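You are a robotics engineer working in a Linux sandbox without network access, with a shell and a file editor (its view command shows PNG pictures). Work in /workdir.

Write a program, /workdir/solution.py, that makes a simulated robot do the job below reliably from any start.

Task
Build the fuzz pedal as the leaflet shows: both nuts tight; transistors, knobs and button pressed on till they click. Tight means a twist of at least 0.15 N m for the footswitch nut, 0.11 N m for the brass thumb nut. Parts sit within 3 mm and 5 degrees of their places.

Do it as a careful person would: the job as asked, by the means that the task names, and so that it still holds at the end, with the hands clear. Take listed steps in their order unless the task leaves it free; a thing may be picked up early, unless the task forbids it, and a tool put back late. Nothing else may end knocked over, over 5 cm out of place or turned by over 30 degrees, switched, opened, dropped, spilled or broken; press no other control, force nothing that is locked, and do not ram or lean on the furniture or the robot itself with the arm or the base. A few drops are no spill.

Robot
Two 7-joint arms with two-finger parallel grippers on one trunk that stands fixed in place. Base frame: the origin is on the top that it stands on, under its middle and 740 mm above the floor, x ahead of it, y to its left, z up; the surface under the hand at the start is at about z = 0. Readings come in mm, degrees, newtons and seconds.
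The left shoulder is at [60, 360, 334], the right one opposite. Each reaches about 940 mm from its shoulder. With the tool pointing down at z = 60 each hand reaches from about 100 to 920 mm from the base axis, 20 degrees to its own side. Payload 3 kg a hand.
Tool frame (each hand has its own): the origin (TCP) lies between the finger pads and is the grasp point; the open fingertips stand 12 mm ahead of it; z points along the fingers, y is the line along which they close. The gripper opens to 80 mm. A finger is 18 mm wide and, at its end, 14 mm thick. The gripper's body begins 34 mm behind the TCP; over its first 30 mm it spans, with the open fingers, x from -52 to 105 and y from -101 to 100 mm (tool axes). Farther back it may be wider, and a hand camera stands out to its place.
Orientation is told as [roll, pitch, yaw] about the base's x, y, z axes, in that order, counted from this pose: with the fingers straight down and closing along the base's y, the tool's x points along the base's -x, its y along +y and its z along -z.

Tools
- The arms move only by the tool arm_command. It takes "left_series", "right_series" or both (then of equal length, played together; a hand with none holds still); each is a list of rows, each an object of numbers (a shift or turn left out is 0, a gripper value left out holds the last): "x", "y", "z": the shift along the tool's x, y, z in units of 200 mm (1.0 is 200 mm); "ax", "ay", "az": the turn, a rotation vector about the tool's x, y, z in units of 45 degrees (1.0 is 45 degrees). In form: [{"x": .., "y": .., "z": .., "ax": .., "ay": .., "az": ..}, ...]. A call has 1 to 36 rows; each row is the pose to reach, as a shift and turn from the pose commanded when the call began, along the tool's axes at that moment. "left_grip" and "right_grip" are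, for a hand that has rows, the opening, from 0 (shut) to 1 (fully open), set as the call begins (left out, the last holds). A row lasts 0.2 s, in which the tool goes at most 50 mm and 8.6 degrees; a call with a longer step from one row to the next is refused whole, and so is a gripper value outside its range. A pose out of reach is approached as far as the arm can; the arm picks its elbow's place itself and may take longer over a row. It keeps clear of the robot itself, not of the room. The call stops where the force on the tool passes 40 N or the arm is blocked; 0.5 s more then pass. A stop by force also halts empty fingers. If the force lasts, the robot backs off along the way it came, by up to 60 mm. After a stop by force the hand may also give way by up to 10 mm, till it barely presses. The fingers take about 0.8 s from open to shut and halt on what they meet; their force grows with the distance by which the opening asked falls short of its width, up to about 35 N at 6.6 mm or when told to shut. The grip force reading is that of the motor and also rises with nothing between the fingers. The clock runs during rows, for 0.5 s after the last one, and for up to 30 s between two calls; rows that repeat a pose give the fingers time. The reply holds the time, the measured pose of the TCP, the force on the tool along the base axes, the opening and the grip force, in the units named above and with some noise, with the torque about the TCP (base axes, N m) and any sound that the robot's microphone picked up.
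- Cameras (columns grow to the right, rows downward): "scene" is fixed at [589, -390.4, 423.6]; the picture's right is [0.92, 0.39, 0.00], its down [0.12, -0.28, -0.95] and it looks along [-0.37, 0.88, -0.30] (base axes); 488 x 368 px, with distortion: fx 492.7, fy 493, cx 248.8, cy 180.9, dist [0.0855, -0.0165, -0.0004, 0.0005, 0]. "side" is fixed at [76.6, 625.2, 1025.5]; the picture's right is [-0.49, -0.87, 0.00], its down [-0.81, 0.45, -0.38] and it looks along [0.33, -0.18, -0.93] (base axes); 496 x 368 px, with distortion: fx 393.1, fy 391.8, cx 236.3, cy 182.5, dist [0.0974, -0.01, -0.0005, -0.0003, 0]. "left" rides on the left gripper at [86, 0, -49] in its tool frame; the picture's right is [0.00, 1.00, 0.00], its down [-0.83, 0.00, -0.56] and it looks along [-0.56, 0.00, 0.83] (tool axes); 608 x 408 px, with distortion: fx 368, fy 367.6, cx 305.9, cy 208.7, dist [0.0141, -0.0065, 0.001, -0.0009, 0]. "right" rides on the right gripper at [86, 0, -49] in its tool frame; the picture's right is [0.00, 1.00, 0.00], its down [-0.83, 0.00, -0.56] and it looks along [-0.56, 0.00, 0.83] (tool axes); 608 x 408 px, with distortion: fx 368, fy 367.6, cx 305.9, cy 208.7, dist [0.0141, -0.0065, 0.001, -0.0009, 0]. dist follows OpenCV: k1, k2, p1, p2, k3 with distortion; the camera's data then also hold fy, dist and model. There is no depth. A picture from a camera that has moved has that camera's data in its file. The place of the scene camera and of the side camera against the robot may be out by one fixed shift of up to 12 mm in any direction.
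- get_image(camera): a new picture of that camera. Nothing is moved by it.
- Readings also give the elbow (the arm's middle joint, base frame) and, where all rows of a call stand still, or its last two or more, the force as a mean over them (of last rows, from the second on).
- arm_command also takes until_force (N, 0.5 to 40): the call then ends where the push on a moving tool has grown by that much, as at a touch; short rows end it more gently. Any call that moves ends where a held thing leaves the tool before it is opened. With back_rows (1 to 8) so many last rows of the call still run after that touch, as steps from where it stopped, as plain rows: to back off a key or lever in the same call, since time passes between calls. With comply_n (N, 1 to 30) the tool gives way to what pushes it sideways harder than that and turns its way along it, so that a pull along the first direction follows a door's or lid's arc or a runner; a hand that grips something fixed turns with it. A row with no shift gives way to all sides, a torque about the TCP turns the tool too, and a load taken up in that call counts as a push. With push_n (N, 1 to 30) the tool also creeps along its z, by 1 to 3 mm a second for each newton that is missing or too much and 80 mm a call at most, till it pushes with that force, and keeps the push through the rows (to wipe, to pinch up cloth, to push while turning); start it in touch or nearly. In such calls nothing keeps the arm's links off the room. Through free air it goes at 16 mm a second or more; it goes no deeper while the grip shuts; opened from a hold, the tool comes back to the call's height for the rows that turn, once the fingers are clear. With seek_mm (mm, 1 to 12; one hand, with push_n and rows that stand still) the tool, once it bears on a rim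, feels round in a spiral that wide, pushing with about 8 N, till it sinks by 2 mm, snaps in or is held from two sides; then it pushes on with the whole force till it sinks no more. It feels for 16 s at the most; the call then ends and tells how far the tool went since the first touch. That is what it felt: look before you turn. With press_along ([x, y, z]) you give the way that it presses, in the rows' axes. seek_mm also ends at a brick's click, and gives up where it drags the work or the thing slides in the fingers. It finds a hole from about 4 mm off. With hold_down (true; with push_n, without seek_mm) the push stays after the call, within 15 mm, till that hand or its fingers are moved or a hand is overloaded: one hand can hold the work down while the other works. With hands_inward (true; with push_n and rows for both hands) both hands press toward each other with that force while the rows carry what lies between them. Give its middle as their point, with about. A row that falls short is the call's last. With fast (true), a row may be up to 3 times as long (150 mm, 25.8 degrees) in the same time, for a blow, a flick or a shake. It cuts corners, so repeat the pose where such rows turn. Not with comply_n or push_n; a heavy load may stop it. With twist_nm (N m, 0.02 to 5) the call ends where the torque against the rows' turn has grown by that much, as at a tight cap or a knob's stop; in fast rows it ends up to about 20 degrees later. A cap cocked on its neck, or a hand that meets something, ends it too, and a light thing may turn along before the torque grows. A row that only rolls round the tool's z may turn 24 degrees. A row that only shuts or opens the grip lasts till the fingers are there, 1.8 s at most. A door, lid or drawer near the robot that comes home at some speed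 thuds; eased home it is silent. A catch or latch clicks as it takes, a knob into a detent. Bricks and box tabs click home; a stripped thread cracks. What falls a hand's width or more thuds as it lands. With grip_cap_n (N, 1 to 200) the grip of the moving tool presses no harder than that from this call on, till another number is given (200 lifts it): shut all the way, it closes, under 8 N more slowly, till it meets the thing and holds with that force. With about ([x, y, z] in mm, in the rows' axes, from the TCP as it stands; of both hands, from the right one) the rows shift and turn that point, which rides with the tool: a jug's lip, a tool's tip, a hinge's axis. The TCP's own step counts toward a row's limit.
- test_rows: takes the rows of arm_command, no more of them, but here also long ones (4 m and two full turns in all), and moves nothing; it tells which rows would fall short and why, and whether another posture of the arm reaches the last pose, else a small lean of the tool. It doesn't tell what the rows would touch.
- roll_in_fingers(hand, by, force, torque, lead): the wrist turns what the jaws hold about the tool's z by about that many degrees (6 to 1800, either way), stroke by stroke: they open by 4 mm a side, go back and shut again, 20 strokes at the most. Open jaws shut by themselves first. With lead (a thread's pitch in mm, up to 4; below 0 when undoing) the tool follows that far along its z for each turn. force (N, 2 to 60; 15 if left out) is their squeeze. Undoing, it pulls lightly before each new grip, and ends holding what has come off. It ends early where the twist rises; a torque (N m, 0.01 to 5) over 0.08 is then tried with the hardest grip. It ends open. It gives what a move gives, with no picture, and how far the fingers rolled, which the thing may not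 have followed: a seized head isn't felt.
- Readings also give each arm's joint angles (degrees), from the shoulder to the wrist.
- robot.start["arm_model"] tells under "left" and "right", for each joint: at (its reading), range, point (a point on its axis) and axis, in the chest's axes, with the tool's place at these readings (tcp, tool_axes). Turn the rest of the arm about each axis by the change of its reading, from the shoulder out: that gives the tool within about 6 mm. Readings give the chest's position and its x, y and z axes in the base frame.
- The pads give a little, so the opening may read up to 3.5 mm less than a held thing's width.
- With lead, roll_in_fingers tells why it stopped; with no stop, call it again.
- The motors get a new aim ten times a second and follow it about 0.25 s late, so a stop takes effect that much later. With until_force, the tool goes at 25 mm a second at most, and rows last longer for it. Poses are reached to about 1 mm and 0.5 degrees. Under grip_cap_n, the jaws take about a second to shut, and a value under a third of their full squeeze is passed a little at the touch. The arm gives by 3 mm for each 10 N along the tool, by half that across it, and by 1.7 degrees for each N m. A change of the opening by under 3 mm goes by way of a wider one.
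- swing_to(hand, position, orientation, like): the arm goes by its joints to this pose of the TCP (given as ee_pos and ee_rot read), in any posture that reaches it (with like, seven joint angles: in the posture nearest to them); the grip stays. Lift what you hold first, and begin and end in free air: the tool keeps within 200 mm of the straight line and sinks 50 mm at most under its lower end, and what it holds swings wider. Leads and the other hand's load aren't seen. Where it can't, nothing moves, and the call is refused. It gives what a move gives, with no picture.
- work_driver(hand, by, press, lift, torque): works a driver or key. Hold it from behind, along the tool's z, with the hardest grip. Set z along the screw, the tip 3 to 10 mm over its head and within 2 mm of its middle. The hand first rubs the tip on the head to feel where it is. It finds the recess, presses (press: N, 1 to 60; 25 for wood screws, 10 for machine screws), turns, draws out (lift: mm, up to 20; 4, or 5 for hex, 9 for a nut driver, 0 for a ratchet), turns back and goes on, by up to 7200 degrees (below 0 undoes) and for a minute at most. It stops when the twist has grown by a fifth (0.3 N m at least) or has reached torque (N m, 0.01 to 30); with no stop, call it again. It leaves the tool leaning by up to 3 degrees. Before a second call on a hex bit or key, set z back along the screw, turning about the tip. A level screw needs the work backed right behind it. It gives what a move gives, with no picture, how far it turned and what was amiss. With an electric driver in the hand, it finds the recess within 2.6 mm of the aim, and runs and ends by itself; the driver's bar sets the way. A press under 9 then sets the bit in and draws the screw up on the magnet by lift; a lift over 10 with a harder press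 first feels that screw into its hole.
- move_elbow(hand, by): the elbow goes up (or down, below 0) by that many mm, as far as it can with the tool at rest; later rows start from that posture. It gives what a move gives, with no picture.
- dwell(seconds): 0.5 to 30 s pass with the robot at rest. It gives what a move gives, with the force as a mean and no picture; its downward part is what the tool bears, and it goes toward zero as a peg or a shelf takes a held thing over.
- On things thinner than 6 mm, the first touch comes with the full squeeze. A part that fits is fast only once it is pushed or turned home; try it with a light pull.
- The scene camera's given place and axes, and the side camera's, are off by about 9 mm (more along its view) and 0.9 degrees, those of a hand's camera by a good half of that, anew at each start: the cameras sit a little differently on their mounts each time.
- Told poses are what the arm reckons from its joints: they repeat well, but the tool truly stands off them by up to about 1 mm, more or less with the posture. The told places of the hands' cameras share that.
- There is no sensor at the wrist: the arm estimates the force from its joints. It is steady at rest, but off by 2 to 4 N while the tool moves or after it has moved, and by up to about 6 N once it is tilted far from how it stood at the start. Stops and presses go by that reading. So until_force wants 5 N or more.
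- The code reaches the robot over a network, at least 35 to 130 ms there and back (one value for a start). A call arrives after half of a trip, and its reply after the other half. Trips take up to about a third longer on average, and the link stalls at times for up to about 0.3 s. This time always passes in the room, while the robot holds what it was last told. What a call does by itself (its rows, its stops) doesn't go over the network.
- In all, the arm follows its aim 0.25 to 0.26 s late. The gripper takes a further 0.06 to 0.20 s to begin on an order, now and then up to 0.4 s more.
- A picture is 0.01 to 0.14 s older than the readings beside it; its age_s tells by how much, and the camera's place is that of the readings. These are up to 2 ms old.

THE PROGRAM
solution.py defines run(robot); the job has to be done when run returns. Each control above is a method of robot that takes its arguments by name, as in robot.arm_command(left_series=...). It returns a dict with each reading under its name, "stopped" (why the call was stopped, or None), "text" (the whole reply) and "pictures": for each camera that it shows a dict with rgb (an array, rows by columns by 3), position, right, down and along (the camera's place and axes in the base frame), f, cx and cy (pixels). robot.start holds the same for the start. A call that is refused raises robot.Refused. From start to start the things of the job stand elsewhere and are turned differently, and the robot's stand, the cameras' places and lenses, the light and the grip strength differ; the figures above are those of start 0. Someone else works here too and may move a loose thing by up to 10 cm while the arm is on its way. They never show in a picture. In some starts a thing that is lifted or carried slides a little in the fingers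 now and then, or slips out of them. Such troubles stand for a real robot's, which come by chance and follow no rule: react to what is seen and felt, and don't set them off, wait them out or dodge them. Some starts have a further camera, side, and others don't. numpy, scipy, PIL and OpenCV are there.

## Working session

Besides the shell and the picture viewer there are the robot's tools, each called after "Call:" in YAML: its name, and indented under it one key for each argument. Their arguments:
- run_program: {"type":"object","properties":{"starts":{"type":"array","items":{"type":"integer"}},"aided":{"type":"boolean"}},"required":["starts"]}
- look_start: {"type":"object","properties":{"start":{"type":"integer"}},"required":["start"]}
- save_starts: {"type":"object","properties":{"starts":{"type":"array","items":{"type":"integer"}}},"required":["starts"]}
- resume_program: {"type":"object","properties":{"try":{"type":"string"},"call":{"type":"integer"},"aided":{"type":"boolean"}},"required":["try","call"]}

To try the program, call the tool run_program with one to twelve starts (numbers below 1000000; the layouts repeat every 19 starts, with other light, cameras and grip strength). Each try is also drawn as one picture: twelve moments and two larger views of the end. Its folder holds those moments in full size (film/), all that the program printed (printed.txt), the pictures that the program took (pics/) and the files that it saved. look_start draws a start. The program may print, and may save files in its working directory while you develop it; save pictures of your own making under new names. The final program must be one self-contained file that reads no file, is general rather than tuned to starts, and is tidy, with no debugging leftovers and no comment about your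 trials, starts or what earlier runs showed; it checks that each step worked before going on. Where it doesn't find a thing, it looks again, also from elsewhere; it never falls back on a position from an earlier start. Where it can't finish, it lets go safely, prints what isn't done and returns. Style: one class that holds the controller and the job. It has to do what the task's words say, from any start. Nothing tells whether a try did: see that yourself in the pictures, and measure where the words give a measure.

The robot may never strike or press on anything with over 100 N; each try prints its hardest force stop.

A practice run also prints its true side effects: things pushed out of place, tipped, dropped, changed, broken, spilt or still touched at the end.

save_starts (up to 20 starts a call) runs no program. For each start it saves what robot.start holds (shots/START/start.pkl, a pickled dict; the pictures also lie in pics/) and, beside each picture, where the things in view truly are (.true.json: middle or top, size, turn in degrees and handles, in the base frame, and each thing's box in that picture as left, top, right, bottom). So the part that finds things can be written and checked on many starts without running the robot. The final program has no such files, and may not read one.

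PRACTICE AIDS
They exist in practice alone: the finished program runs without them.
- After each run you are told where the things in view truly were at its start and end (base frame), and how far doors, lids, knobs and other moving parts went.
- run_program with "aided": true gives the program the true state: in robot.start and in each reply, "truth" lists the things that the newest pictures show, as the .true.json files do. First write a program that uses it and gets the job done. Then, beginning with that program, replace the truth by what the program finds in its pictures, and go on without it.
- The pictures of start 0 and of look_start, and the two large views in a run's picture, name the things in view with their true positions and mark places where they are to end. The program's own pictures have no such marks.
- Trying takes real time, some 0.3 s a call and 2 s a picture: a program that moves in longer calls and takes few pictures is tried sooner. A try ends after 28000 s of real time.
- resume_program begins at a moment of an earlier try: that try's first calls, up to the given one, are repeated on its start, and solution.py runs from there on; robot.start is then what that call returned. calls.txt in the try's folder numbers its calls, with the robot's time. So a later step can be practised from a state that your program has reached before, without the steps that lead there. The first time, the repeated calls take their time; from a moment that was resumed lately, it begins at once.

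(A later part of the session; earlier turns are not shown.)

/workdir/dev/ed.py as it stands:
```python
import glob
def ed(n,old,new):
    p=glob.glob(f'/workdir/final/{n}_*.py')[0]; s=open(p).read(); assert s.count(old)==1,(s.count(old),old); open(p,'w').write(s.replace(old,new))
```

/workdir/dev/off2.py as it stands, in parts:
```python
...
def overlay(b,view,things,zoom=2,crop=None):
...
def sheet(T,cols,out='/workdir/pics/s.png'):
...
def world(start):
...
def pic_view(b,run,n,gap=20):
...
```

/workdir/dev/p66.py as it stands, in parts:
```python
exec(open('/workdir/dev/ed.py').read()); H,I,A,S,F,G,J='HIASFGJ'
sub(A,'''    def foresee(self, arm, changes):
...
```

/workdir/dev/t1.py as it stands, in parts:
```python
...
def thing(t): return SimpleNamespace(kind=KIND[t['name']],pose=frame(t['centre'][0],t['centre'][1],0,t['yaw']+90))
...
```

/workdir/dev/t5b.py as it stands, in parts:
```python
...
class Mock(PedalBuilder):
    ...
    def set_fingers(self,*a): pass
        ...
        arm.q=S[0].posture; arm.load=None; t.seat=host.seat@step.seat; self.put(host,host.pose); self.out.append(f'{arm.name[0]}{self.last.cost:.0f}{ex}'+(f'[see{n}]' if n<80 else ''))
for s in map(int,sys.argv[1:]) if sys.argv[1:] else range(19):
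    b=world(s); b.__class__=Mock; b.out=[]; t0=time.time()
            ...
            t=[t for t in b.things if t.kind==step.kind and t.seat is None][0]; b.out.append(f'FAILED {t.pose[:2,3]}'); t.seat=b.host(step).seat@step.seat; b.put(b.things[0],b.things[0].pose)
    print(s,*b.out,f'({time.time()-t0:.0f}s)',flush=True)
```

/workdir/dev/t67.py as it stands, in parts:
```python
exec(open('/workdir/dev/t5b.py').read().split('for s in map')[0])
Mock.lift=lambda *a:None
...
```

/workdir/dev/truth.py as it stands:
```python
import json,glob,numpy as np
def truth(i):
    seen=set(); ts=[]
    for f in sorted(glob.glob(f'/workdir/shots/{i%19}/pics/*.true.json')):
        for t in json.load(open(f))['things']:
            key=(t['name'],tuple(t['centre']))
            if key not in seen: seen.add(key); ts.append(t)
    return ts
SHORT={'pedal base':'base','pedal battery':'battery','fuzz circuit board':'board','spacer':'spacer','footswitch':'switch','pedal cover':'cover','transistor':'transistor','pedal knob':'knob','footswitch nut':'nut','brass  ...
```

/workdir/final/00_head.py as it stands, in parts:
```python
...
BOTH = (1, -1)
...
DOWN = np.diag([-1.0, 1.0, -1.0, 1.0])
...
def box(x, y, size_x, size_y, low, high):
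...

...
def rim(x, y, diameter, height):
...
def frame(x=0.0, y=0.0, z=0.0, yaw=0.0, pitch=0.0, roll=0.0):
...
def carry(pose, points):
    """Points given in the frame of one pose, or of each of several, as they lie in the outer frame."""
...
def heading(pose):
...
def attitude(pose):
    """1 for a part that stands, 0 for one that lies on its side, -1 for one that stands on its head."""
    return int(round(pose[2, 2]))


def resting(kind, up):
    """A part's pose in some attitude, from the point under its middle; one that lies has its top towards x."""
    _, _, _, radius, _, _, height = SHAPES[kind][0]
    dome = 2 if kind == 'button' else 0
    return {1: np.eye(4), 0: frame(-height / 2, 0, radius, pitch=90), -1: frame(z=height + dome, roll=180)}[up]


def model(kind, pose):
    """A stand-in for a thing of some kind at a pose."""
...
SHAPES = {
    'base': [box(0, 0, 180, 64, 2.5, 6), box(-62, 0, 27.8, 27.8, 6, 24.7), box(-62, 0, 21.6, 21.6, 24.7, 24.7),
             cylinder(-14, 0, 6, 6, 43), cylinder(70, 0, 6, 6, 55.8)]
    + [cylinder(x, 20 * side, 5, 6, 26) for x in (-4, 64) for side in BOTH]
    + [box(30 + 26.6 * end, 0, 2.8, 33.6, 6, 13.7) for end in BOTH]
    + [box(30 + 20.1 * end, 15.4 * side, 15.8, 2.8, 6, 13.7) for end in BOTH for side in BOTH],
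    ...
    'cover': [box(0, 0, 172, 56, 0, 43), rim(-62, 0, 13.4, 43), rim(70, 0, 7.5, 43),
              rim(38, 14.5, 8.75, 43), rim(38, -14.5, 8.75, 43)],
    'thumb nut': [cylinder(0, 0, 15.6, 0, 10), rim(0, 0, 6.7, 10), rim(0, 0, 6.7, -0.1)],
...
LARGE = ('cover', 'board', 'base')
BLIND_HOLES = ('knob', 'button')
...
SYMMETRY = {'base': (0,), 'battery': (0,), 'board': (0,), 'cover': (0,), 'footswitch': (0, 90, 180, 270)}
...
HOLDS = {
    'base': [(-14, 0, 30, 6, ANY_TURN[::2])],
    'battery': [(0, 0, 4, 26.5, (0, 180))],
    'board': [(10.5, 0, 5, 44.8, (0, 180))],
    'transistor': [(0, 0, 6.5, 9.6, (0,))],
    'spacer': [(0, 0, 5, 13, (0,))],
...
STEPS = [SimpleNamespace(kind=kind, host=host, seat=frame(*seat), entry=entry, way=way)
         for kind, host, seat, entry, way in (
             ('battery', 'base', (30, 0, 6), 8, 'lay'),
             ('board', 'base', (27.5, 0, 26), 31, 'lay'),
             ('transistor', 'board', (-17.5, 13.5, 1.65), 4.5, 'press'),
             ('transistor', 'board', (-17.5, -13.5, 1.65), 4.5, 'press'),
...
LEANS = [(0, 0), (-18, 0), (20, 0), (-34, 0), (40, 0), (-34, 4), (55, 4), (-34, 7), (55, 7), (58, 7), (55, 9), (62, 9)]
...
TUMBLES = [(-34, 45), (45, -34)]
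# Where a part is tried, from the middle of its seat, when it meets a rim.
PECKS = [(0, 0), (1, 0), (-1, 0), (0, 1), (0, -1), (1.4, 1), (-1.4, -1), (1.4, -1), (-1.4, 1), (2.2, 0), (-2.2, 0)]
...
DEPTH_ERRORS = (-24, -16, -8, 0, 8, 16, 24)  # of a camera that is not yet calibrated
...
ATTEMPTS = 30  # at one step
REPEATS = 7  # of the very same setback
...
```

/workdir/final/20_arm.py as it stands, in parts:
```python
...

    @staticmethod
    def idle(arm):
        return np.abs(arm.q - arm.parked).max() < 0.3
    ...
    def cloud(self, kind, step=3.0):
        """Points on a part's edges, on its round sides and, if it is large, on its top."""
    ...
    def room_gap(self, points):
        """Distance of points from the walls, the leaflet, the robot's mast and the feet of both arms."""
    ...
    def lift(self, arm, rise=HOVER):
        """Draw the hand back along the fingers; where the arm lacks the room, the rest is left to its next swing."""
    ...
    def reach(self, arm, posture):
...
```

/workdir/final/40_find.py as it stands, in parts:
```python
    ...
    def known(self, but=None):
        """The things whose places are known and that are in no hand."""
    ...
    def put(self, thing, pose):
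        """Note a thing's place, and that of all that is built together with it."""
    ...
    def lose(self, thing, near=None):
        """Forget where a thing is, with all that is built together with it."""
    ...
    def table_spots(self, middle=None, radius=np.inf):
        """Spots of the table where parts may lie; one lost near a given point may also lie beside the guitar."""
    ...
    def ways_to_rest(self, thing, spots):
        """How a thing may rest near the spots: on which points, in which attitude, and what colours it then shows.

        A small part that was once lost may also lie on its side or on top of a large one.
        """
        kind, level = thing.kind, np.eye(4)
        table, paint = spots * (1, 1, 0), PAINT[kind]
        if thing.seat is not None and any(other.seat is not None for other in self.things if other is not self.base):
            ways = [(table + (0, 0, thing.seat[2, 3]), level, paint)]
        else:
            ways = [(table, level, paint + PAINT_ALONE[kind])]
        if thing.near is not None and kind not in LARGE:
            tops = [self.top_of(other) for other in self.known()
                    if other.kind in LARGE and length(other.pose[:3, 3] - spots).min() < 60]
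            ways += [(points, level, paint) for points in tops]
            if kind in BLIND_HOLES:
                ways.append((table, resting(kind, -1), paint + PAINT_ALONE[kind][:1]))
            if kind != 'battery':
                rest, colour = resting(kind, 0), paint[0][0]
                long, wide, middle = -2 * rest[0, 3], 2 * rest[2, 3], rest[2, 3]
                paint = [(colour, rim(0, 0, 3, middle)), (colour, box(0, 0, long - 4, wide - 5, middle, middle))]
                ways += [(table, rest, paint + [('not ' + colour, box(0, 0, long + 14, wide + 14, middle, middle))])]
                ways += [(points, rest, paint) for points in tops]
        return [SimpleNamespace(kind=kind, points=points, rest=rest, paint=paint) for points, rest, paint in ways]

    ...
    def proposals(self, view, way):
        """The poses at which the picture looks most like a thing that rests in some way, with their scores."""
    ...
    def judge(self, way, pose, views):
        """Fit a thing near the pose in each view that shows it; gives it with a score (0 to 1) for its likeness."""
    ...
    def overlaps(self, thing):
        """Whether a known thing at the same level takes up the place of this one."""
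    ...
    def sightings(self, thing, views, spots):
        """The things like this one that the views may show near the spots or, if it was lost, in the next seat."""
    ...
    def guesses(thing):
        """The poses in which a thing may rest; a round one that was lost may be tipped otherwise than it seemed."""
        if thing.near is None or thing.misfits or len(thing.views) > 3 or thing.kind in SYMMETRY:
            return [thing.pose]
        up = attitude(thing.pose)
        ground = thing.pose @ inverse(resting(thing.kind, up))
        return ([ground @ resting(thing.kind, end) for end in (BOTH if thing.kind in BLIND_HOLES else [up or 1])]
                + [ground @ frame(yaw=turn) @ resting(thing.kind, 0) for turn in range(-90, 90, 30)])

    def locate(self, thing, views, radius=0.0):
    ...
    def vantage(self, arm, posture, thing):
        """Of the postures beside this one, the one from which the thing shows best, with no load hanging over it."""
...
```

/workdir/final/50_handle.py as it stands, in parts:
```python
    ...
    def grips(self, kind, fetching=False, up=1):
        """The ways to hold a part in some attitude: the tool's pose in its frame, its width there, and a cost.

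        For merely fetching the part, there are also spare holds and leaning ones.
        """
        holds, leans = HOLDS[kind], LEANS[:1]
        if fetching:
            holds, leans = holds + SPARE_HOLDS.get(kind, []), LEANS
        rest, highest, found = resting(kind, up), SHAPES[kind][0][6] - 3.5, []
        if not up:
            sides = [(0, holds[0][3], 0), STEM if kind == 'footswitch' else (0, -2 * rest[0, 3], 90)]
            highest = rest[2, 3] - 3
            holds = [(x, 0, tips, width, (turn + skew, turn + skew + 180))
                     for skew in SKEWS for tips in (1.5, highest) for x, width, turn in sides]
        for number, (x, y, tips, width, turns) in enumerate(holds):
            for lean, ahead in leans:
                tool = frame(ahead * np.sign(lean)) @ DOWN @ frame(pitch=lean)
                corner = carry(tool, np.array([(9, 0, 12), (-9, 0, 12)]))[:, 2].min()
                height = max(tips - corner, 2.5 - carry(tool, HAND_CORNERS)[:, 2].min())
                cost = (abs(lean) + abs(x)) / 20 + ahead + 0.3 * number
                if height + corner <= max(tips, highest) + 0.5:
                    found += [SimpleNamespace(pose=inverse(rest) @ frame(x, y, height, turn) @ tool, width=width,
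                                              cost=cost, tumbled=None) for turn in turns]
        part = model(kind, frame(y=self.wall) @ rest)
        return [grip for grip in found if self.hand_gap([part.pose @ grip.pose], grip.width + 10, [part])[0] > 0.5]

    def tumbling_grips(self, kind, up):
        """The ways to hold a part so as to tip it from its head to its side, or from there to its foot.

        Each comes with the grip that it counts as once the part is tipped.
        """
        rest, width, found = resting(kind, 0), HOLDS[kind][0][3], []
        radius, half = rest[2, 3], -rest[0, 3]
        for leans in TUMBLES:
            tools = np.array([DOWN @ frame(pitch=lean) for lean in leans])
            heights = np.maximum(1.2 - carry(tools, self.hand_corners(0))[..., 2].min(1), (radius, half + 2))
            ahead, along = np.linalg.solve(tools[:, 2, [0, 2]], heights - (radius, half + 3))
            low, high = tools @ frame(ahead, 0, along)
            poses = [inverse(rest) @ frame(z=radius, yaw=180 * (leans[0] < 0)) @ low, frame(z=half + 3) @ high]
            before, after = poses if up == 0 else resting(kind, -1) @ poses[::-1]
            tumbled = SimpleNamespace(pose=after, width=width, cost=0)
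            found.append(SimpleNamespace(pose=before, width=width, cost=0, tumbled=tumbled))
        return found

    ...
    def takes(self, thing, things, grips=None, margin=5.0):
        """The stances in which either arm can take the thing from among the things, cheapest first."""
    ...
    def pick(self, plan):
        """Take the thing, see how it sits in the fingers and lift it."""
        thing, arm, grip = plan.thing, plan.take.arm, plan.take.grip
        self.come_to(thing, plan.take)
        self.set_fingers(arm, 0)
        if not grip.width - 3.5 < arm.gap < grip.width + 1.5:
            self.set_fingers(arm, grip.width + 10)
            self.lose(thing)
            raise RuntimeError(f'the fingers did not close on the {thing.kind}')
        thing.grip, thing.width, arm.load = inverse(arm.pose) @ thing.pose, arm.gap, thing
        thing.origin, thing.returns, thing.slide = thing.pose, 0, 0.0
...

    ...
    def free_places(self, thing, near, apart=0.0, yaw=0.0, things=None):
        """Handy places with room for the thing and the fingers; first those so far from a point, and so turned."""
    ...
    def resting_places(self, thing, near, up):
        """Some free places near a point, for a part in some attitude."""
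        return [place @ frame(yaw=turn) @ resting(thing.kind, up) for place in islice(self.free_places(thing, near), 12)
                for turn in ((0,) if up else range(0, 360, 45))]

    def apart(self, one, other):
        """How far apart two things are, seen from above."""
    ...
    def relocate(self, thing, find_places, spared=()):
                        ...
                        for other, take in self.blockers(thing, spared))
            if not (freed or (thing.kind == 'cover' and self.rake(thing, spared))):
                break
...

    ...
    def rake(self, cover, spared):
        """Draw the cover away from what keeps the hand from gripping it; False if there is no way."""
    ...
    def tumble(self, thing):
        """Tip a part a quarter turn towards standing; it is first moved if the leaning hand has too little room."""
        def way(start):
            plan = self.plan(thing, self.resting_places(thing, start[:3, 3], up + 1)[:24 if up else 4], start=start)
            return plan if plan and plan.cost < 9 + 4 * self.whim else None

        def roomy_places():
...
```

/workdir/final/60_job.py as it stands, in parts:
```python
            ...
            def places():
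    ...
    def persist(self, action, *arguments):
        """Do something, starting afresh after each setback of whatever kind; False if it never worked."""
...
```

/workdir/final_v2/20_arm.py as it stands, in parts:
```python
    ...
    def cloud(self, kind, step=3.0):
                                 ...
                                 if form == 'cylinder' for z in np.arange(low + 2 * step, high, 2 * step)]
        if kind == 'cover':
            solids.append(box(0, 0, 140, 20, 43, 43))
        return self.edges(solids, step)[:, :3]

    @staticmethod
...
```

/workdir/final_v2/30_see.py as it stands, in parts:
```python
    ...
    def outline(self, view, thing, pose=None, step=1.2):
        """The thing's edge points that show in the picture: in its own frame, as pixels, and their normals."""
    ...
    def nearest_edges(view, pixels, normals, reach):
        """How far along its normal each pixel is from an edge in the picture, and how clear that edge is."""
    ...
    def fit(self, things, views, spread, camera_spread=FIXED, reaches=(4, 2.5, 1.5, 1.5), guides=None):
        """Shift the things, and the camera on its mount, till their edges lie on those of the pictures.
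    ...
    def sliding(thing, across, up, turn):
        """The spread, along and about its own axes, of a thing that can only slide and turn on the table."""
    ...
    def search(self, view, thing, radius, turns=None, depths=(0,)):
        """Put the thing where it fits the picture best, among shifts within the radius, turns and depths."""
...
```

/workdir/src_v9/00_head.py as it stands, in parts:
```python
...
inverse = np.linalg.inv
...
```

View /workdir/pics/s.png

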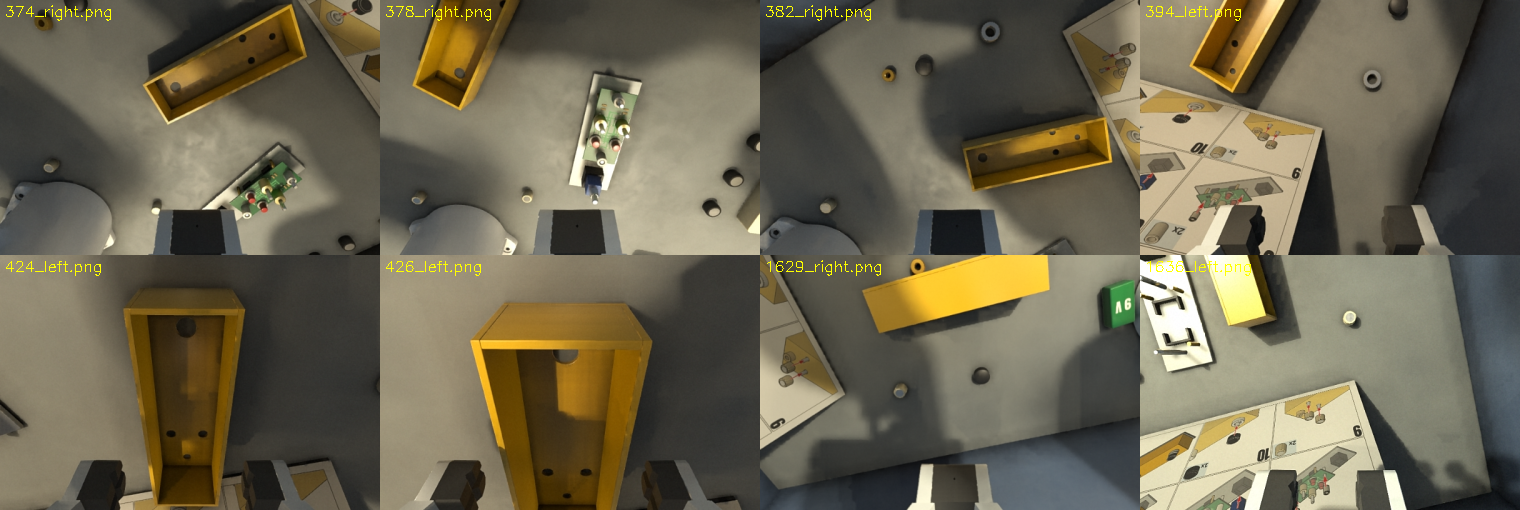

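```bash
cd /workdir && cp -r final final_v3pre && cat > /tmp/e1.py <<'EOF'
exec(open('/workdir/dev/ed.py').read())
ed('00','''    """1 for a part that stands, 0 for one that lies on its side, -1 for one that stands on its head."""
    return int(round(pose[2, 2]))
''','''    """1 for a part that stands, -1 for one on its head, 0 for one tipped forward and -2 for one tipped sideways."""
    return -2 if abs(pose[2, 1]) > 0.7 else int(round(pose[2, 2]))
''')
ed('00','''    """A part's pose in some attitude, from the point under its middle; one that lies has its top towards x."""
    _, _, _, radius, _, _, height = SHAPES[kind][0]
    dome = 2 if kind == 'button' else 0
    return {1: np.eye(4), 0: frame(-height / 2, 0, radius, pitch=90), -1: frame(z=height + dome, roll=180)}[up]
''','''    """A part's pose in some attitude, from the point under its middle."""
    _, _, _, along, across, _, height = SHAPES[kind][0]
    dome = 2 if kind == 'button' else 0
    return {1: np.eye(4), 0: frame(-height / 2, 0, along, pitch=90),
            -1: frame(z=height + dome, roll=180), -2: frame(0, height / 2, across, roll=90)}[up]
''')
ed('00','''              rim(38, 14.5, 8.75, 43), rim(38, -14.5, 8.75, 43)],''','''              rim(38, 14.5, 8.75, 43), rim(38, -14.5, 8.75, 43), box(0, 0, 167, 51, -0.1, -0.1)],''')
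ed('00','''# Where a part is tried,''','''CORNER_LEANS = (34, 45, 56, -34)  # for holding the cover by a corner
# Where a part is tried,''')
ed('40','''        A small part that was once lost may also lie on its side or on top of a large one.
''','''        Once lost, the cover may rest on any face, and a small part may lie on its side or on top of a large one.
''')
ed('40','''        if thing.near is not None and kind not in LARGE:
''','''        if thing.near is not None and kind == 'cover' and thing.seat is None:
            for rest in (resting(kind, up) for up in (0, -1, -2)):
                long, wide, top = self.extent(kind, rest)
                ways.append((table, rest, [('yellow', rim(0, 0, 8, top)),
                                           ('yellow', box(0, 0, long - 8, wide - 7, top, top)),
                                           ('plain', box(0, 0, long + 48, wide + 48, top - 20, top - 20))]))
        if thing.near is not None and kind not in LARGE:
''')
ed('20','''    @staticmethod
    def hand_corners(opening):''','''    def extent(self, kind, pose):
        return np.ptp(carry(pose, self.cloud(kind)), axis=0)

    @staticmethod
    def hand_corners(opening):''')
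ed('40','''        """The poses in which a thing may rest; a round one that was lost may be tipped otherwise than it seemed."""
        if thing.near is None or thing.misfits or len(thing.views) > 3 or thing.kind in SYMMETRY:
            return [thing.pose]
        up = attitude(thing.pose)
        ground = thing.pose @ inverse(resting(thing.kind, up))
        return ([ground @ resting(thing.kind, end) for end in (BOTH if thing.kind in BLIND_HOLES else [up or 1])]
                + [ground @ frame(yaw=turn) @ resting(thing.kind, 0) for turn in range(-90, 90, 30)])
''','''        """The poses in which a thing may rest; one that was lost may be tipped or turned otherwise than it seemed."""
        kind, up = thing.kind, attitude(thing.pose)
        ways = [(0, up)]
        if thing.near is not None and thing.seat is None and not thing.misfits and len(thing.views) < 4:
            if kind == 'cover' and up:
                ways = [(0, up), (180, up)] if up == -2 else [(0, 1), (180, 1), (0, -1)]
            elif kind not in SYMMETRY:
                ways = [(0, end) for end in (BOTH if kind in BLIND_HOLES else [up or 1])]
                ways += [(turn, 0) for turn in range(-90, 90, 30)]
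        ground = thing.pose @ inverse(resting(kind, up))
        return [ground @ frame(yaw=turn) @ resting(kind, end) for turn, end in ways]
''')
ed('50','''        holds, leans = HOLDS[kind], LEANS[:1]
''','''        if kind == 'cover' and not up:
            return self.corner_grips(up)
        holds, leans = HOLDS[kind], LEANS[:1]
''')
ed('50','''        if not up:
            sides =''','''        if up == -2:
            _, width, highest = self.extent(kind, rest)
            holds = [(x, y, highest - 17, width, turns) for x, y, _, _, turns in holds]
        elif not up:
            sides =''')
ed('50','''    def tumbling_grips(self, kind, up):
''','''    def corner_grips(self, up):
        """The ways to hold the cover by an upper corner, so as to stand it on its far end or lay it down from there."""
        rest, found = resting('cover', up or 1), []
        _, width, top = self.extent('cover', rest)
        for end in (frame(yaw=turn) for turn in ((0, 180) if up else (0,))):
            for lean in CORNER_LEANS:
                pose = inverse(rest) @ end @ frame(-58, 0, top - 9, 180 * (lean > 0)) @ DOWN @ frame(pitch=lean)
                tumbled = SimpleNamespace(pose=end @ pose, width=width, cost=0)
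                found.append(SimpleNamespace(pose=pose, width=width, cost=0, tumbled=tumbled))
        return found

    def tumbling_grips(self, kind, up):
''')
ed('50','''        rest, width, found = resting(kind, 0), HOLDS[kind][0][3], []
''','''        if kind == 'cover':
            return self.corner_grips(up)
        rest, width, found = resting(kind, 0), HOLDS[kind][0][3], []
''')
ed('50','''            self.set_fingers(arm, grip.width + 10)
            self.lose(thing)
''','''            self.set_fingers(arm, grip.width + 10)
            self.lift(arm)
            self.lose(thing)
''')
ed('50','''        return [place @ frame(yaw=turn) @ resting(thing.kind, up) for place in islice(self.free_places(thing, near), 12)
                for turn in ((0,) if up else range(0, 360, 45))]
''','''        turns = range(0, 360, 45) if not up else (0, 180) if thing.kind == 'cover' else (0,)
        return [place @ frame(yaw=turn) @ resting(thing.kind, up)
                for place in islice(self.free_places(thing, near), 12) for turn in turns]
''')
ed('50','''(thing.kind == 'cover' and self.rake(thing, spared))''','''(thing.kind == 'cover' and attitude(thing.pose) > 0 and self.rake(thing, spared))''')
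ed('50','''            plan = self.plan(thing, self.resting_places(thing, start[:3, 3], up + 1)[:24 if up else 4], start=start)
''','''            places = self.resting_places(thing, start[:3, 3], max(up + 1, 0))
            plan = self.plan(thing, places[:24 if up or thing.kind == 'cover' else 4], start=start)
''')
EOF
python3 /tmp/e1.py && awk 'length>120{print FILENAME": "FNR}' final/*.py
cat > dev/t68.py <<'EOF'
import sys
args=sys.argv[1:]; sys.argv=sys.argv[:1]
src=open('/workdir/dev/t5b.py').read().split('for s in map(int')[0]; exec(src)
Mock.lift=lambda *a:None
def pick(self,plan):
    t,arm=plan.thing,plan.take.arm; self.put(t,plan.take.place); self.reach(arm,self.vantage(arm,plan.take.posture,t)); arm.q=plan.take.posture
    g=plan.take.grip; t.grip=inverse((g.tumbled or g).pose); t.origin=t.pose; arm.load=t; arm.gap=t.width=g.width; self.last=plan; self.out.append(f'[{attitude(t.pose)}]')
Mock.pick=pick
for s in map(int,args):
  for up in (-1,-2):
    b=world(s); b.__class__=Mock; b.out=[]; t0=time.time(); rnd=np.random.default_rng(s*5+up+3)
    for a in b.arms: a.q=a.parked
    c=[t for t in b.things if t.kind=='cover'][0]
    for _ in range(500):
        c.pose=frame(rnd.uniform(150,480),b.wall-rnd.uniform(80,640),0,rnd.uniform(0,360))@resting('cover',up)
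        if b.room_gap(carry(c.pose,b.cloud('cover',8))).min()>5 and min(b.apart(c,o) for o in b.known(c))>8 and not b.overlaps(c): break
    c.near=c.pose[:3,3]; ATTEMPTS=5; REPEATS=5
    ok=b.persist(b.set_right,c)
    print(s,up,ok,' '.join(' '.join(b.out).split()),f'({time.time()-t0:.0f}s)',flush=True)
EOF
export OMP_NUM_THREADS=1 OPENBLAS_NUM_THREADS=1; (timeout 250 python3 dev/t68.py 0 1 2 3 4 5 > /tmp/a.txt 2>&1 & timeout 250 python3 dev/t68.py 6 7 8 9 10 11 > /tmp/b.txt 2>&1; wait); cat /tmp/a.txt /tmp/b.txt | sed 's/ at \[[^]]*\]//g; s/shift //g' | cut -c1-420
```

```text
<string>:11: RuntimeWarning: invalid value encountered in arccos
0 -1 True [-1] (tilt180 z145) cover [379. 708.] 38 -> [380. 688.] 0 left c3 lean 180 [-1] (tiltnan z258) cover [380. 688.] 0 -> [316. 639.] -30 left c3 lean 146 [0] (tilt90 z263) cover [316. 639.] -30 -> [350. 673.] 120 left c2 lean 34 (8s)
0 -2 True [-2] (tilt135 z188) cover [158. 451.] 165 -> [344. 379.] -75 left c4 lean 90 [0] (tilt90 z188) cover [344. 379.] -75 -> [350. 358.] -120 left c2 lean 34 (2s)
1 -1 True [-1] cover [152. 8.] -73 -> [215. -2.] 135 left c3 lean 146 [0] (tilt91 z188) cover [215. -2.] 135 -> [185. -62.] -120 right c5 lean 56 (2s)
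1 -2 True [-2] (tilt135 z188) cover [312. 261.] 133 -> [361. 287.] -120 left c3 lean 90 [0] (tilt90 z181) cover [361. 287.] -120 -> [350. 268.] 150 left c8 lean 34 (2s)
Setback: there is no room to turn the cover over.
Setback: there is no room to turn the cover over.
Setback: there is no room to turn the cover over.
Setback: there is no room to turn the cover over.
Setback: there is no room to turn the cover over.
2 -1 False [-1] (tilt180 z188) cover [171. 43.] -126 -> [189. 94.] -150 right c3 lean 146 (3s)
Setback: there is no room to turn the cover over.
Setback: there is no room to turn the cover over.
Setback: there is no room to turn the cover over.
Setback: there is no room to turn the cover over.
Setback: there is no room to turn the cover over.
2 -2 False [-2] (tilt91 z130) cover [169. 505.] -26 -> [462. 398.] -90 left c23 lean 90 [-2] (tilt90 z218) cover [462. 398.] -90 -> [418. 398.] 0 left c4 lean 90 (7s)
Setback: there is no room to turn the cover over.
Setback: there is no room to turn the cover over.
Setback: there is no room to turn the cover over.
Setback: there is no room to turn the cover over.
Setback: there is no room to turn the cover over.
3 -1 False [-1] (tilt180 z218) cover [271. 348.] 139 -> [350. 358.] 135 right c4 lean 146 (2s)
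Setback: there is no room to turn the cover over.
Setback: there is no room to turn the cover over.
3 -2 True [-2] (tilt136 z188) cover [262. 141.] 8 -> [221. 82.] 105 right c3 lean 90 [0] (tilt90 z158) cover [221. 82.] 105 -> [230. 88.] 45 right c8 lean 56 [0] (tilt90 z188) cover [230. 88.] 45 -> [245. 103.] -180 right c3 lean 45 (3s)
Setback: there is no room to turn the cover over.
Setback: there is no room to turn the cover over.
Setback: there is no room to turn the cover over.
Setback: there is no room to turn the cover over.
Setback: there is no room to turn the cover over.
4 -1 False [-1] cover [272. -44.] 140 -> [ 189. -103.] 150 left c3 lean 146 (3s)
4 -2 True [-2] (tilt90 z200) cover [392. 347.] -118 -> [361. 347.] 30 right c5 lean 90 [0] (tilt90 z258) cover [361. 347.] 30 -> [380. 373.] 90 left c5 lean 56 (1s)
Setback: there is no room to turn the cover over.
Setback: there is no room to turn the cover over.
Setback: there is no room to turn the cover over.
Setback: there is no room to turn the cover over.
Setback: there is no room to turn the cover over.
5 -1 False [-1] (tilt180 z145) cover [445. 452.] 124 -> [440. 358.] 60 left c7 lean 180 [-1] (tilt180 z258) cover [440. 358.] 60 -> [461. 352.] 105 left c4 lean 124 (6s)
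Setback: there is no room to turn the cover over.
Setback: there is no room to turn the cover over.
Setback: there is no room to turn the cover over.
Setback: there is no room to turn the cover over.
Setback: there is no room to turn the cover over.
5 -2 False [-2] (tilt90 z218) cover [484. 372.] -107 -> [434. 388.] -0 right c4 lean 90 (2s)
Setback: there is no room to turn the cover over.
Setback: there is no room to turn the cover over.
Setback: there is no room to turn the cover over.
Setback: there is no room to turn the cover over.
Setback: there is no room to turn the cover over.
6 -1 False [-1] (tilt180 z145) cover [172. 384.] 118 -> [290. 343.] 120 right c21 lean 140 [-1] (tilt180 z218) cover [290. 343.] 120 -> [301. 324.] 120 right c1 lean 146 (5s)
6 -2 True [-2] (tilt90 z130) cover [373. 331.] 153 -> [309. 354.] 150 right c4 lean 90 [-2] (tilt90 z188) cover [309. 354.] 150 -> [331. 392.] -120 right c1 lean 90 [0] (tilt90 z258) cover [331. 392.] -120 -> [320. 388.] 120 right c3 lean 56 (4s)
Setback: there is no room to turn the cover over.
Setback: there is no room to turn the cover over.
Setback: there is no room to turn the cover over.
Setback: there is no room to turn the cover over.
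Setback: there is no room to turn the cover over.
7 -1 False [-1] (tilt180 z175) cover [382. 289.] 162 -> [305. 313.] -60 right c4 lean 180 [-1] (tilt180 z218) cover [305. 313.] -60 -> [339. 302.] 150 right c2 lean 146 (6s)
7 -2 True [-2] (tilt134 z188) cover [240. 336.] 174 -> [296. 364.] -105 left c3 lean 90 [0] (tilt90 z188) cover [296. 364.] -105 -> [260. 388.] 120 right c5 lean 56 (2s)
<string>:11: RuntimeWarning: invalid value encountered in arccos
Setback: there is no room to turn the cover over.
Setback: there is no room to turn the cover over.
Setback: there is no room to turn the cover over.
Setback: there is no room to turn the cover over.
Setback: there is no room to turn the cover over.
8 -1 False [-1] cover [381. 293.] -60 -> [342. 283.] 180 left c4 lean 146 (3s)
8 -2 True [-2] (tilt135 z212) cover [375. 289.] 142 -> [320. 304.] -90 left c5 lean 90 [0] (tilt90 z188) cover [320. 304.] -90 -> [350. 268.] 150 left c3 lean 34 (2s)
9 -1 True [-1] (tiltnan z258) cover [333. 8.] -140 -> [371. 19.] -165 right c3 lean 146 [0] (tilt90 z183) cover [371. 19.] -165 -> [380. 58.] -120 right c4 lean 34 (2s)
9 -2 True [-2] (tilt136 z258) cover [359. 12.] -176 -> [344. 34.] -75 left c3 lean 90 [0] (tilt90 z188) cover [344. 34.] -75 -> [275. -47.] 150 left c2 lean 45 (2s)
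Setback: there is no room to turn the cover over.
Setback: there is no room to turn the cover over.
Setback: there is no room to turn the cover over.
Setback: there is no room to turn the cover over.
Setback: there is no room to turn the cover over.
10 -1 False [-1] (tilt180 z188) cover [330. 363.] -82 -> [356. 337.] 165 left c3 lean 135 (2s)
10 -2 True [-2] (tilt136 z188) cover [343. 256.] -160 -> [320. 320.] -90 left c3 lean 90 [0] (tilt91 z188) cover [320. 320.] -90 -> [320. 358.] 120 left c3 lean 34 (2s)
Setback: there is no room to turn the cover over.
Setback: there is no room to turn the cover over.
11 -1 True [-1] (tilt180 z145) cover [313. 357.] -123 -> [335. 358.] -150 right c4 lean 180 [-1] (tiltnan z346) cover [335. 358.] -150 -> [371. 364.] -165 left c4 lean 146 [0] (tilt90 z218) cover [371. 364.] -165 -> [356. 379.] -105 right c4 lean 56 [0] (tilt90 z188) cover [356. 379.] -105 -> [320. 343.] 120 right c4 lean 45 (6s)
11 -2 True [-2] (tilt90 z258) cover [480. 397.] -153 -> [369. 377.] -60 right c3 lean 90 [0] (tilt90 z188) cover [369. 377.] -60 -> [305. 403.] 150 right c2 lean 34 (2s)
```

```bash
cd /workdir && cat > /tmp/e2.py <<'EOF'
exec(open('/workdir/dev/ed.py').read())
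ed('50','''        def way(start):
            places = self.resting_places(thing, start[:3, 3], max(up + 1, 0))
            plan = self.plan(thing, places[:24 if up or thing.kind == 'cover' else 4], start=start)
''','''        def handy(place):
            return any(take.cost < 6 + self.whim for take in self.takes(model('cover', place), self.known(thing)))

        def way(start):
            places, most = self.resting_places(thing, start[:3, 3], max(up + 1, 0)), 24 if up else 4
            if thing.kind == 'cover':
                places, most = filter(handy, places) if up else places, 24
            plan = self.plan(thing, list(islice(places, most)), start=start)
''')
EOF
python3 /tmp/e2.py; export OMP_NUM_THREADS=1 OPENBLAS_NUM_THREADS=1; (timeout 280 python3 dev/t68.py 0 1 2 3 4 5 12 13 14 > /tmp/a.txt 2>&1 & timeout 280 python3 dev/t68.py 6 7 8 9 10 11 15 16 17 18 > /tmp/b.txt 2>&1; wait); cat /tmp/a.txt /tmp/b.txt | uniq | sed 's/ at \[[^]]*\]//g; s/shift //g; s/(tilt[^)]*)//g; s/ cover//g; s/ lean [0-9]*//g' | cut -c1-320
```

```text
<string>:11: RuntimeWarning: invalid value encountered in arccos
0 -1 True [-1]  [379. 708.] 38 -> [380. 688.] 0 left c3 [-1]  [380. 688.] 0 -> [316. 639.] -30 left c3 [0]  [316. 639.] -30 -> [350. 673.] 120 left c2 (41s)
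0 -2 True [-2]  [158. 451.] 165 -> [344. 379.] -75 left c4 [0]  [344. 379.] -75 -> [350. 358.] -120 left c2 (6s)
1 -1 True [-1] [152. 8.] -73 -> [215. -2.] 135 left c3 [0]  [215. -2.] 135 -> [185. -62.] -120 right c5 (6s)
1 -2 True [-2]  [312. 261.] 133 -> [361. 287.] -120 left c3 [0]  [361. 287.] -120 -> [350. 268.] 150 left c8 (5s)
2 -1 True [-1]  [171. 43.] -126 -> [185. 23.] -135 right c3 [0]  [185. 23.] -135 -> [170. 113.] 150 left c6 (6s)
2 -2 True [-2]  [169. 505.] -26 -> [455. 383.] 135 left c5 [0]  [455. 383.] 135 -> [170. 83.] 120 left c6 (6s)
3 -1 True [-1]  [271. 348.] 139 -> [245. 103.] 180 right c5 [-1]  [245. 103.] 180 -> [236. 109.] -165 right c1 [0]  [236. 109.] -165 -> [224. 103.] 0 right c4 [0]  [224. 103.] 0 -> [245. 103.] -180 right c1 (58s)
3 -2 True [-2]  [262. 141.] 8 -> [245. 82.] 90 right c3 [0]  [245. 82.] 90 -> [245. 103.] -180 right c3 (6s)
4 -1 True [-1] [272. -44.] 140 -> [296. -62.] 180 left c3 [0]  [296. -62.] 180 -> [200. -77.] -150 left c3 (6s)
4 -2 True [-2]  [392. 347.] -118 -> [361. 347.] 30 right c5 [0]  [361. 347.] 30 -> [380. 373.] 90 left c5 (6s)
5 -1 True [-1]  [445. 452.] 124 -> [440. 358.] 60 left c7 [-1]  [440. 358.] 60 -> [431. 319.] -165 left c4 [0]  [431. 319.] -165 -> [170. 103.] 150 right c4 (49s)
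5 -2 True [-2]  [484. 372.] -107 -> [389. 292.] 15 right c4 [0]  [389. 292.] 15 -> [170. 73.] 120 left c4 (6s)
12 -1 True [-1]  [221. 296.] 43 -> [260. 313.] 30 right c9 [-1]  [260. 313.] 30 -> [354. 354.] -150 left c4 [0]  [354. 354.] -150 -> [356. 379.] -105 right c3 [0]  [356. 379.] -105 -> [410. 373.] 60 right c5 (68s)
12 -2 True [-2]  [165. 475.] -23 -> [361. 362.] 30 right c5 [0]  [361. 362.] 30 -> [331. 347.] 30 left c4 [0]  [331. 347.] 30 -> [335. 343.] -150 left c4 (9s)
6 -1 True [-1]  [172. 384.] 118 -> [290. 343.] 120 right c21 [-1]  [290. 343.] 120 -> [305. 313.] 45 right c3 [0]  [305. 313.] 45 -> [290. 343.] 120 left c5 (24s)
6 -2 True [-2]  [373. 331.] 153 -> [309. 354.] 150 right c4 [-2]  [309. 354.] 150 -> [331. 392.] -120 right c1 [0]  [331. 392.] -120 -> [320. 388.] 120 right c3 (16s)
7 -1 True [-1]  [382. 289.] 162 -> [305. 313.] -60 right c4 [-1]  [305. 313.] -60 -> [309. 294.] 60 right c4 [0]  [309. 294.] 60 -> [275. 358.] 120 left c7 (13s)
7 -2 True [-2]  [240. 336.] 174 -> [331. 317.] -120 left c3 [0]  [331. 317.] -120 -> [275. 358.] 120 right c4 (5s)
<string>:11: RuntimeWarning: invalid value encountered in arccos
8 -1 True [-1]  [381. 293.] -60 -> [384. 309.] -150 left c4 [0]  [384. 309.] -150 -> [335. 343.] 120 right c4 (5s)
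8 -2 True [-2]  [375. 289.] 142 -> [320. 350.] -90 left c5 [0]  [320. 350.] -90 -> [320. 373.] 120 left c4 (6s)
9 -1 True [-1]  [333. 8.] -140 -> [371. 19.] -165 right c3 [0]  [371. 19.] -165 -> [380. 58.] -120 right c4 (3s)
9 -2 True [-2]  [359. 12.] -176 -> [344. 34.] -75 left c3 [0]  [344. 34.] -75 -> [275. -47.] 150 left c2 (4s)
10 -1 True [-1]  [330. 363.] -82 -> [384. 309.] -150 left c3 [0]  [384. 309.] -150 -> [335. 343.] 120 right c4 (5s)
10 -2 True [-2]  [343. 256.] -160 -> [320. 320.] -90 left c3 [0]  [320. 320.] -90 -> [320. 358.] 120 left c3 (5s)
11 -1 True [-1]  [313. 357.] -123 -> [320. 343.] -60 right c4 [-1]  [320. 343.] -60 -> [371. 349.] -165 left c3 [0]  [371. 349.] -165 -> [369. 369.] -150 right c3 [0]  [369. 369.] -150 -> [335. 343.] 120 right c4 (25s)
11 -2 True [-2]  [480. 397.] -153 -> [369. 377.] -60 right c3 [0]  [369. 377.] -60 -> [305. 403.] 150 right c2 (5s)
15 -1 True [-1]  [312. 323.] 51 -> [335. 328.] 30 right c3 [-1]  [335. 328.] 30 -> [354. 339.] -150 left c6 [0]  [354. 339.] -150 -> [339. 362.] -60 right c4 [0]  [339. 362.] -60 -> [350. 343.] 120 right c2 (13s)
15 -2 True [-2]  [237. 304.] 112 -> [369. 354.] -150 right c4 [0]  [369. 354.] -150 -> [339. 362.] -60 right c2 [0]  [339. 362.] -60 -> [350. 343.] 120 right c2 (6s)
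16 -1 True [-1]  [419. 298.] -167 -> [335. 328.] 45 right c5 [0]  [335. 328.] 45 -> [320. 388.] 120 left c5 (5s)
16 -2 True [-2]  [282. 410.] 100 -> [354. 369.] -150 right c3 [0]  [354. 369.] -150 -> [339. 362.] -60 right c2 [0]  [339. 362.] -60 -> [260. 418.] 150 right c2 (8s)
17 -1 True [-1] [316. 516.] -103 -> [320. 428.] -90 right c14 [-1]  [320. 428.] -90 -> [335. 443.] -135 left c8 [0]  [335. 443.] -135 -> [299. 449.] -75 right c3 [0]  [299. 449.] -75 -> [275. 128.] 180 right c2 (65s)
17 -2 True [-2]  [367. 454.] -138 -> [342. 428.] -90 right c10 [-2]  [342. 428.] -90 -> [264. 364.] 60 right c2 [0]  [264. 364.] 60 -> [284. 422.] 15 left c6 [0]  [284. 422.] 15 -> [275. 383.] -120 left c3 (56s)
18 -1 True [-1]  [260. 747.] -51 -> [279. 662.] 150 left c4 [0]  [279. 662.] 150 -> [215. 628.] 180 left c2 (9s)
```

```bash
cd /workdir && python3 - <<'EOF'
exec(open('/workdir/dev/ed.py').read())
ed('50','''plan.cost < 9 + 4 * self.whim else None''','''plan.cost < 9 + 4 * self.whim + 5 * (thing.kind == 'cover') else None''')
EOF
cat > dev/t69.py <<'EOF'
exec(open('/workdir/dev/off2.py').read())
T=[]
for run,s,ns in (('077_start230',230,(374,378,382,394,424,426)),('077_start222',222,(1629,1636))):
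  for n in ns:
    b=world(s); c=[t for t in b.things if t.kind=='cover'][0]; b.things=[c]; b.base=SimpleNamespace(); c.pose=None; c.near=np.zeros(3); b.todo=[STEPS[0]]
    for a in b.arms: a.calibrated=False
    v=pic_view(b,run,n,66); t0=time.time()
    spots=b.table_spots(); S=sorted(b.sightings(c,[v],spots),key=lambda e:-e.score)
    best={}
    for e in S: best.setdefault(attitude(e.pose),round(float(e.score),2))
    print(run,n,best,f'{time.time()-t0:.1f}s')
    if S:
        c.pose=S[0].pose; b.fit([c],[v],(5,5,8,1,1,2),reaches=(5,3,2,1.5)); out=[]
        p0=c.pose
        for g in b.guesses(c):
            c.pose=g; b.search(v,c,12); sh,cnt=b.fit([c],[v],b.sliding(c,3,.5,3),reaches=(5,3,2,1.5,1.5)); out.append((attitude(g),round(heading(g)),round(float(sh),2),cnt,round((sh-.3)*cnt)))
        print('   ',out); c.pose=p0; T.append(cv2.resize(overlay(b,v,[c],1.5),(456,306),interpolation=cv2.INTER_AREA))
sheet(T,4)
EOF
python3 dev/t69.py
```

```text
077_start230 374 {-1: 0.64, -2: 0.37, 1: 0.28, 0: 0.2} 6.7s
    [(1, 162, 0.52, 340, 74), (1, -18, 0.54, 340, 81), (-1, 162, 0.53, 386, 90)]
077_start230 378 {-1: 0.55, 1: 0.47, -2: 0.14, 0: 0.09} 6.9s
    [(1, 163, 0.65, 213, 74), (1, -17, 0.71, 196, 81), (-1, 163, 0.89, 236, 139)]
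077_start230 382 {-1: 0.71, 1: 0.44, -2: 0.35, 0: 0.19} 5.0s
    [(1, 163, 0.62, 392, 126), (1, -17, 0.67, 392, 145), (-1, 163, 0.67, 438, 161)]
077_start230 394 {1: 0.44, 0: 0.17, -1: 0.15, -2: 0.13} 6.5s
    [(1, 163, 0.83, 179, 94), (1, -17, 0.74, 207, 91), (-1, 163, 0.81, 225, 114)]
077_start230 424 {-1: 0.54, -2: 0.43, 1: 0.05} 1.5s
    [(1, 163, 0.69, 322, 125), (1, -17, 0.69, 322, 127), (-1, 163, 0.85, 368, 201)]
077_start230 426 {-1: 0.44, -2: 0.42, 1: 0.06} 2.3s
    [(1, 162, 0.57, 221, 60), (1, -18, 0.65, 193, 68), (-1, 162, 0.45, 238, 36)]
077_start222 1629 {-2: 0.61, 0: 0.35, -1: 0.25, 1: 0.03} 2.9s
    [(-2, -1, 0.6, 122, 37), (-2, 179, 0.58, 144, 40)]
077_start222 1636 {-1: 0.06, 0: 0.05, -2: 0.02, 1: 0.01} 2.8s
    [(1, 95, 0.19, 307, -34), (1, -85, 0.17, 307, -41), (-1, 95, 0.11, 310, -59)]
```

View /workdir/pics/s.png

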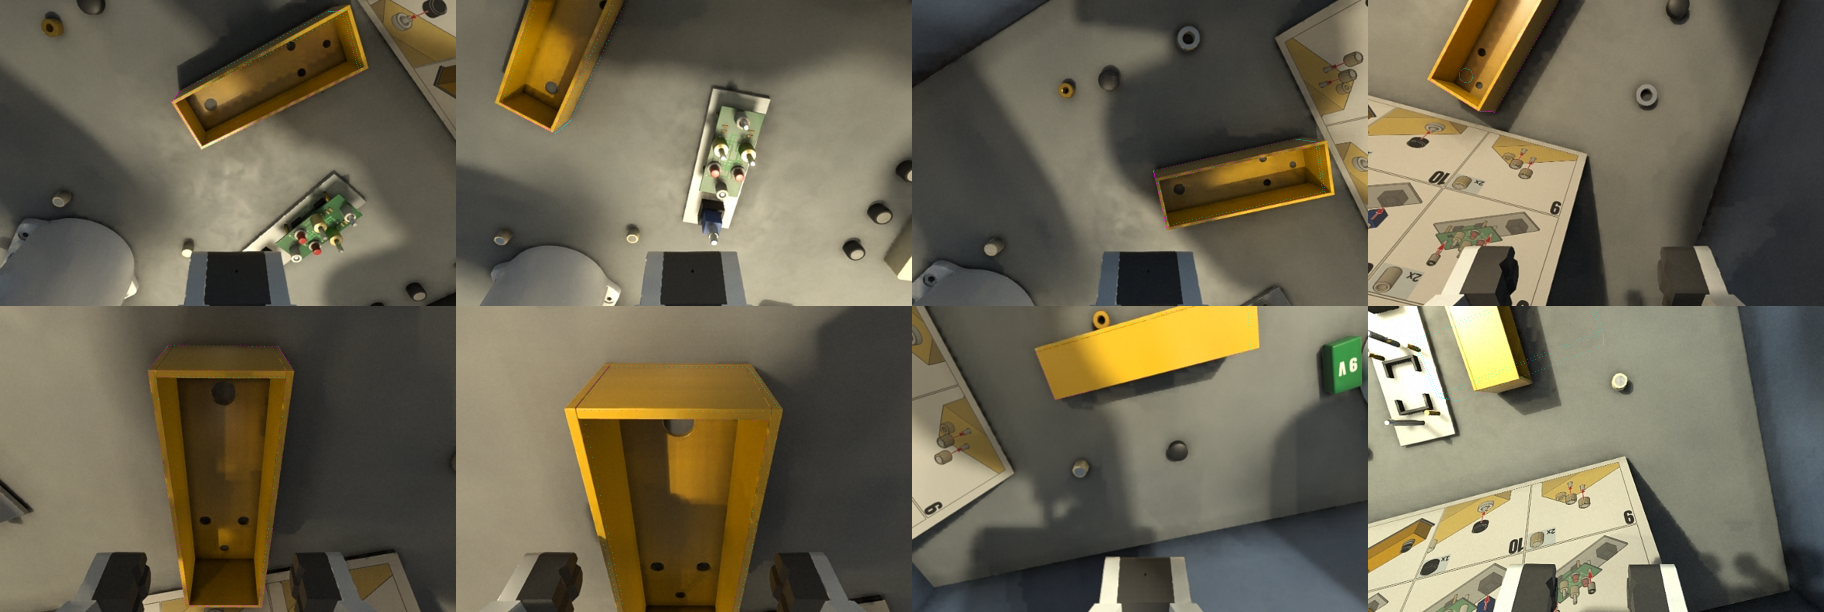

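```bash
cd /workdir && cat > dev/t70.py <<'EOF'
exec(open('/workdir/dev/off2.py').read())
T=[]
for n in (374,382,424,426):
    b=world(230); c=[t for t in b.things if t.kind=='cover'][0]; b.things=[c]; b.base=SimpleNamespace(); c.pose=None; c.near=np.zeros(3); b.todo=[STEPS[0]]
    for a in b.arms: a.calibrated=False
    v=pic_view(b,'077_start230',n,66)
    way=b.ways_to_rest(c,b.table_spots())[2]
    P=b.proposals(v,way); S=max((b.judge(way,p,[v]) for _,p in P),key=lambda e:e.score); c.pose=S.pose
    keep=SHAPES['cover'][-1]; SHAPES['cover'].pop()
    b.search(v,c,18,depths=DEPTH_ERRORS)
    for _ in range(2): sh=b.fit([c],[v],(5,5,8,1,1,2),reaches=(6,4,3,2,1.5))
    SHAPES['cover'].append(keep); p0=c.pose; r=[]
    for t in (1.5,2,2.5,3,3.5,4):
        SHAPES['cover'][-1]=box(0,0,172-2*t,56-2*t,-.1,-.1); c.pose=p0
        P,uv,nn=b.outline(v,c); d,w=b.nearest_edges(v,uv,nn,1.5); m=P[:,2]<-.05; ends=m&(np.abs(P[:,0])>85.9-t)
        r.append((t,round(float(np.mean((np.minimum(2*w,1)*(abs(d)<.9))[m&~ends])),2),round(float(np.mean((np.minimum(2*w,1)*(abs(d)<.9))[ends])),2)))
    print(n,sh,r); SHAPES['cover'][-1]=keep
    T.append(overlay(b,v,[c],2,(700,620)))
sheet(T[2:],2)
EOF
python3 dev/t70.py
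```

```text
374 (np.float32(0.9793388), 242) [(1.5, 0.02, 0.0), (2, 0.01, 0.04), (2.5, 0.85, 0.71), (3, 0.97, 1.0), (3.5, 0.77, 0.63), (4, 0.02, 0.0)]
382 (np.float32(0.76748264), 294) [(1.5, 0.39, 0.0), (2, 0.54, 0.02), (2.5, 0.94, 0.24), (3, 0.66, 0.56), (3.5, 0.31, 0.54), (4, 0.01, 0.09)]
424 (np.float32(0.7212157), 224) [(1.5, 0.15, 0.01), (2, 0.04, 0.06), (2.5, 0.05, 0.09), (3, 0.09, 0.59), (3.5, 0.28, 0.07), (4, 0.39, 0.24)]
426 (np.float32(0.8662345), 158) [(1.5, 0.01, 0.0), (2, 0.01, 0.0), (2.5, 0.01, 0.0), (3, 0.37, 0.74), (3.5, 0.28, 0.02), (4, 0.0, 0.01)]
```

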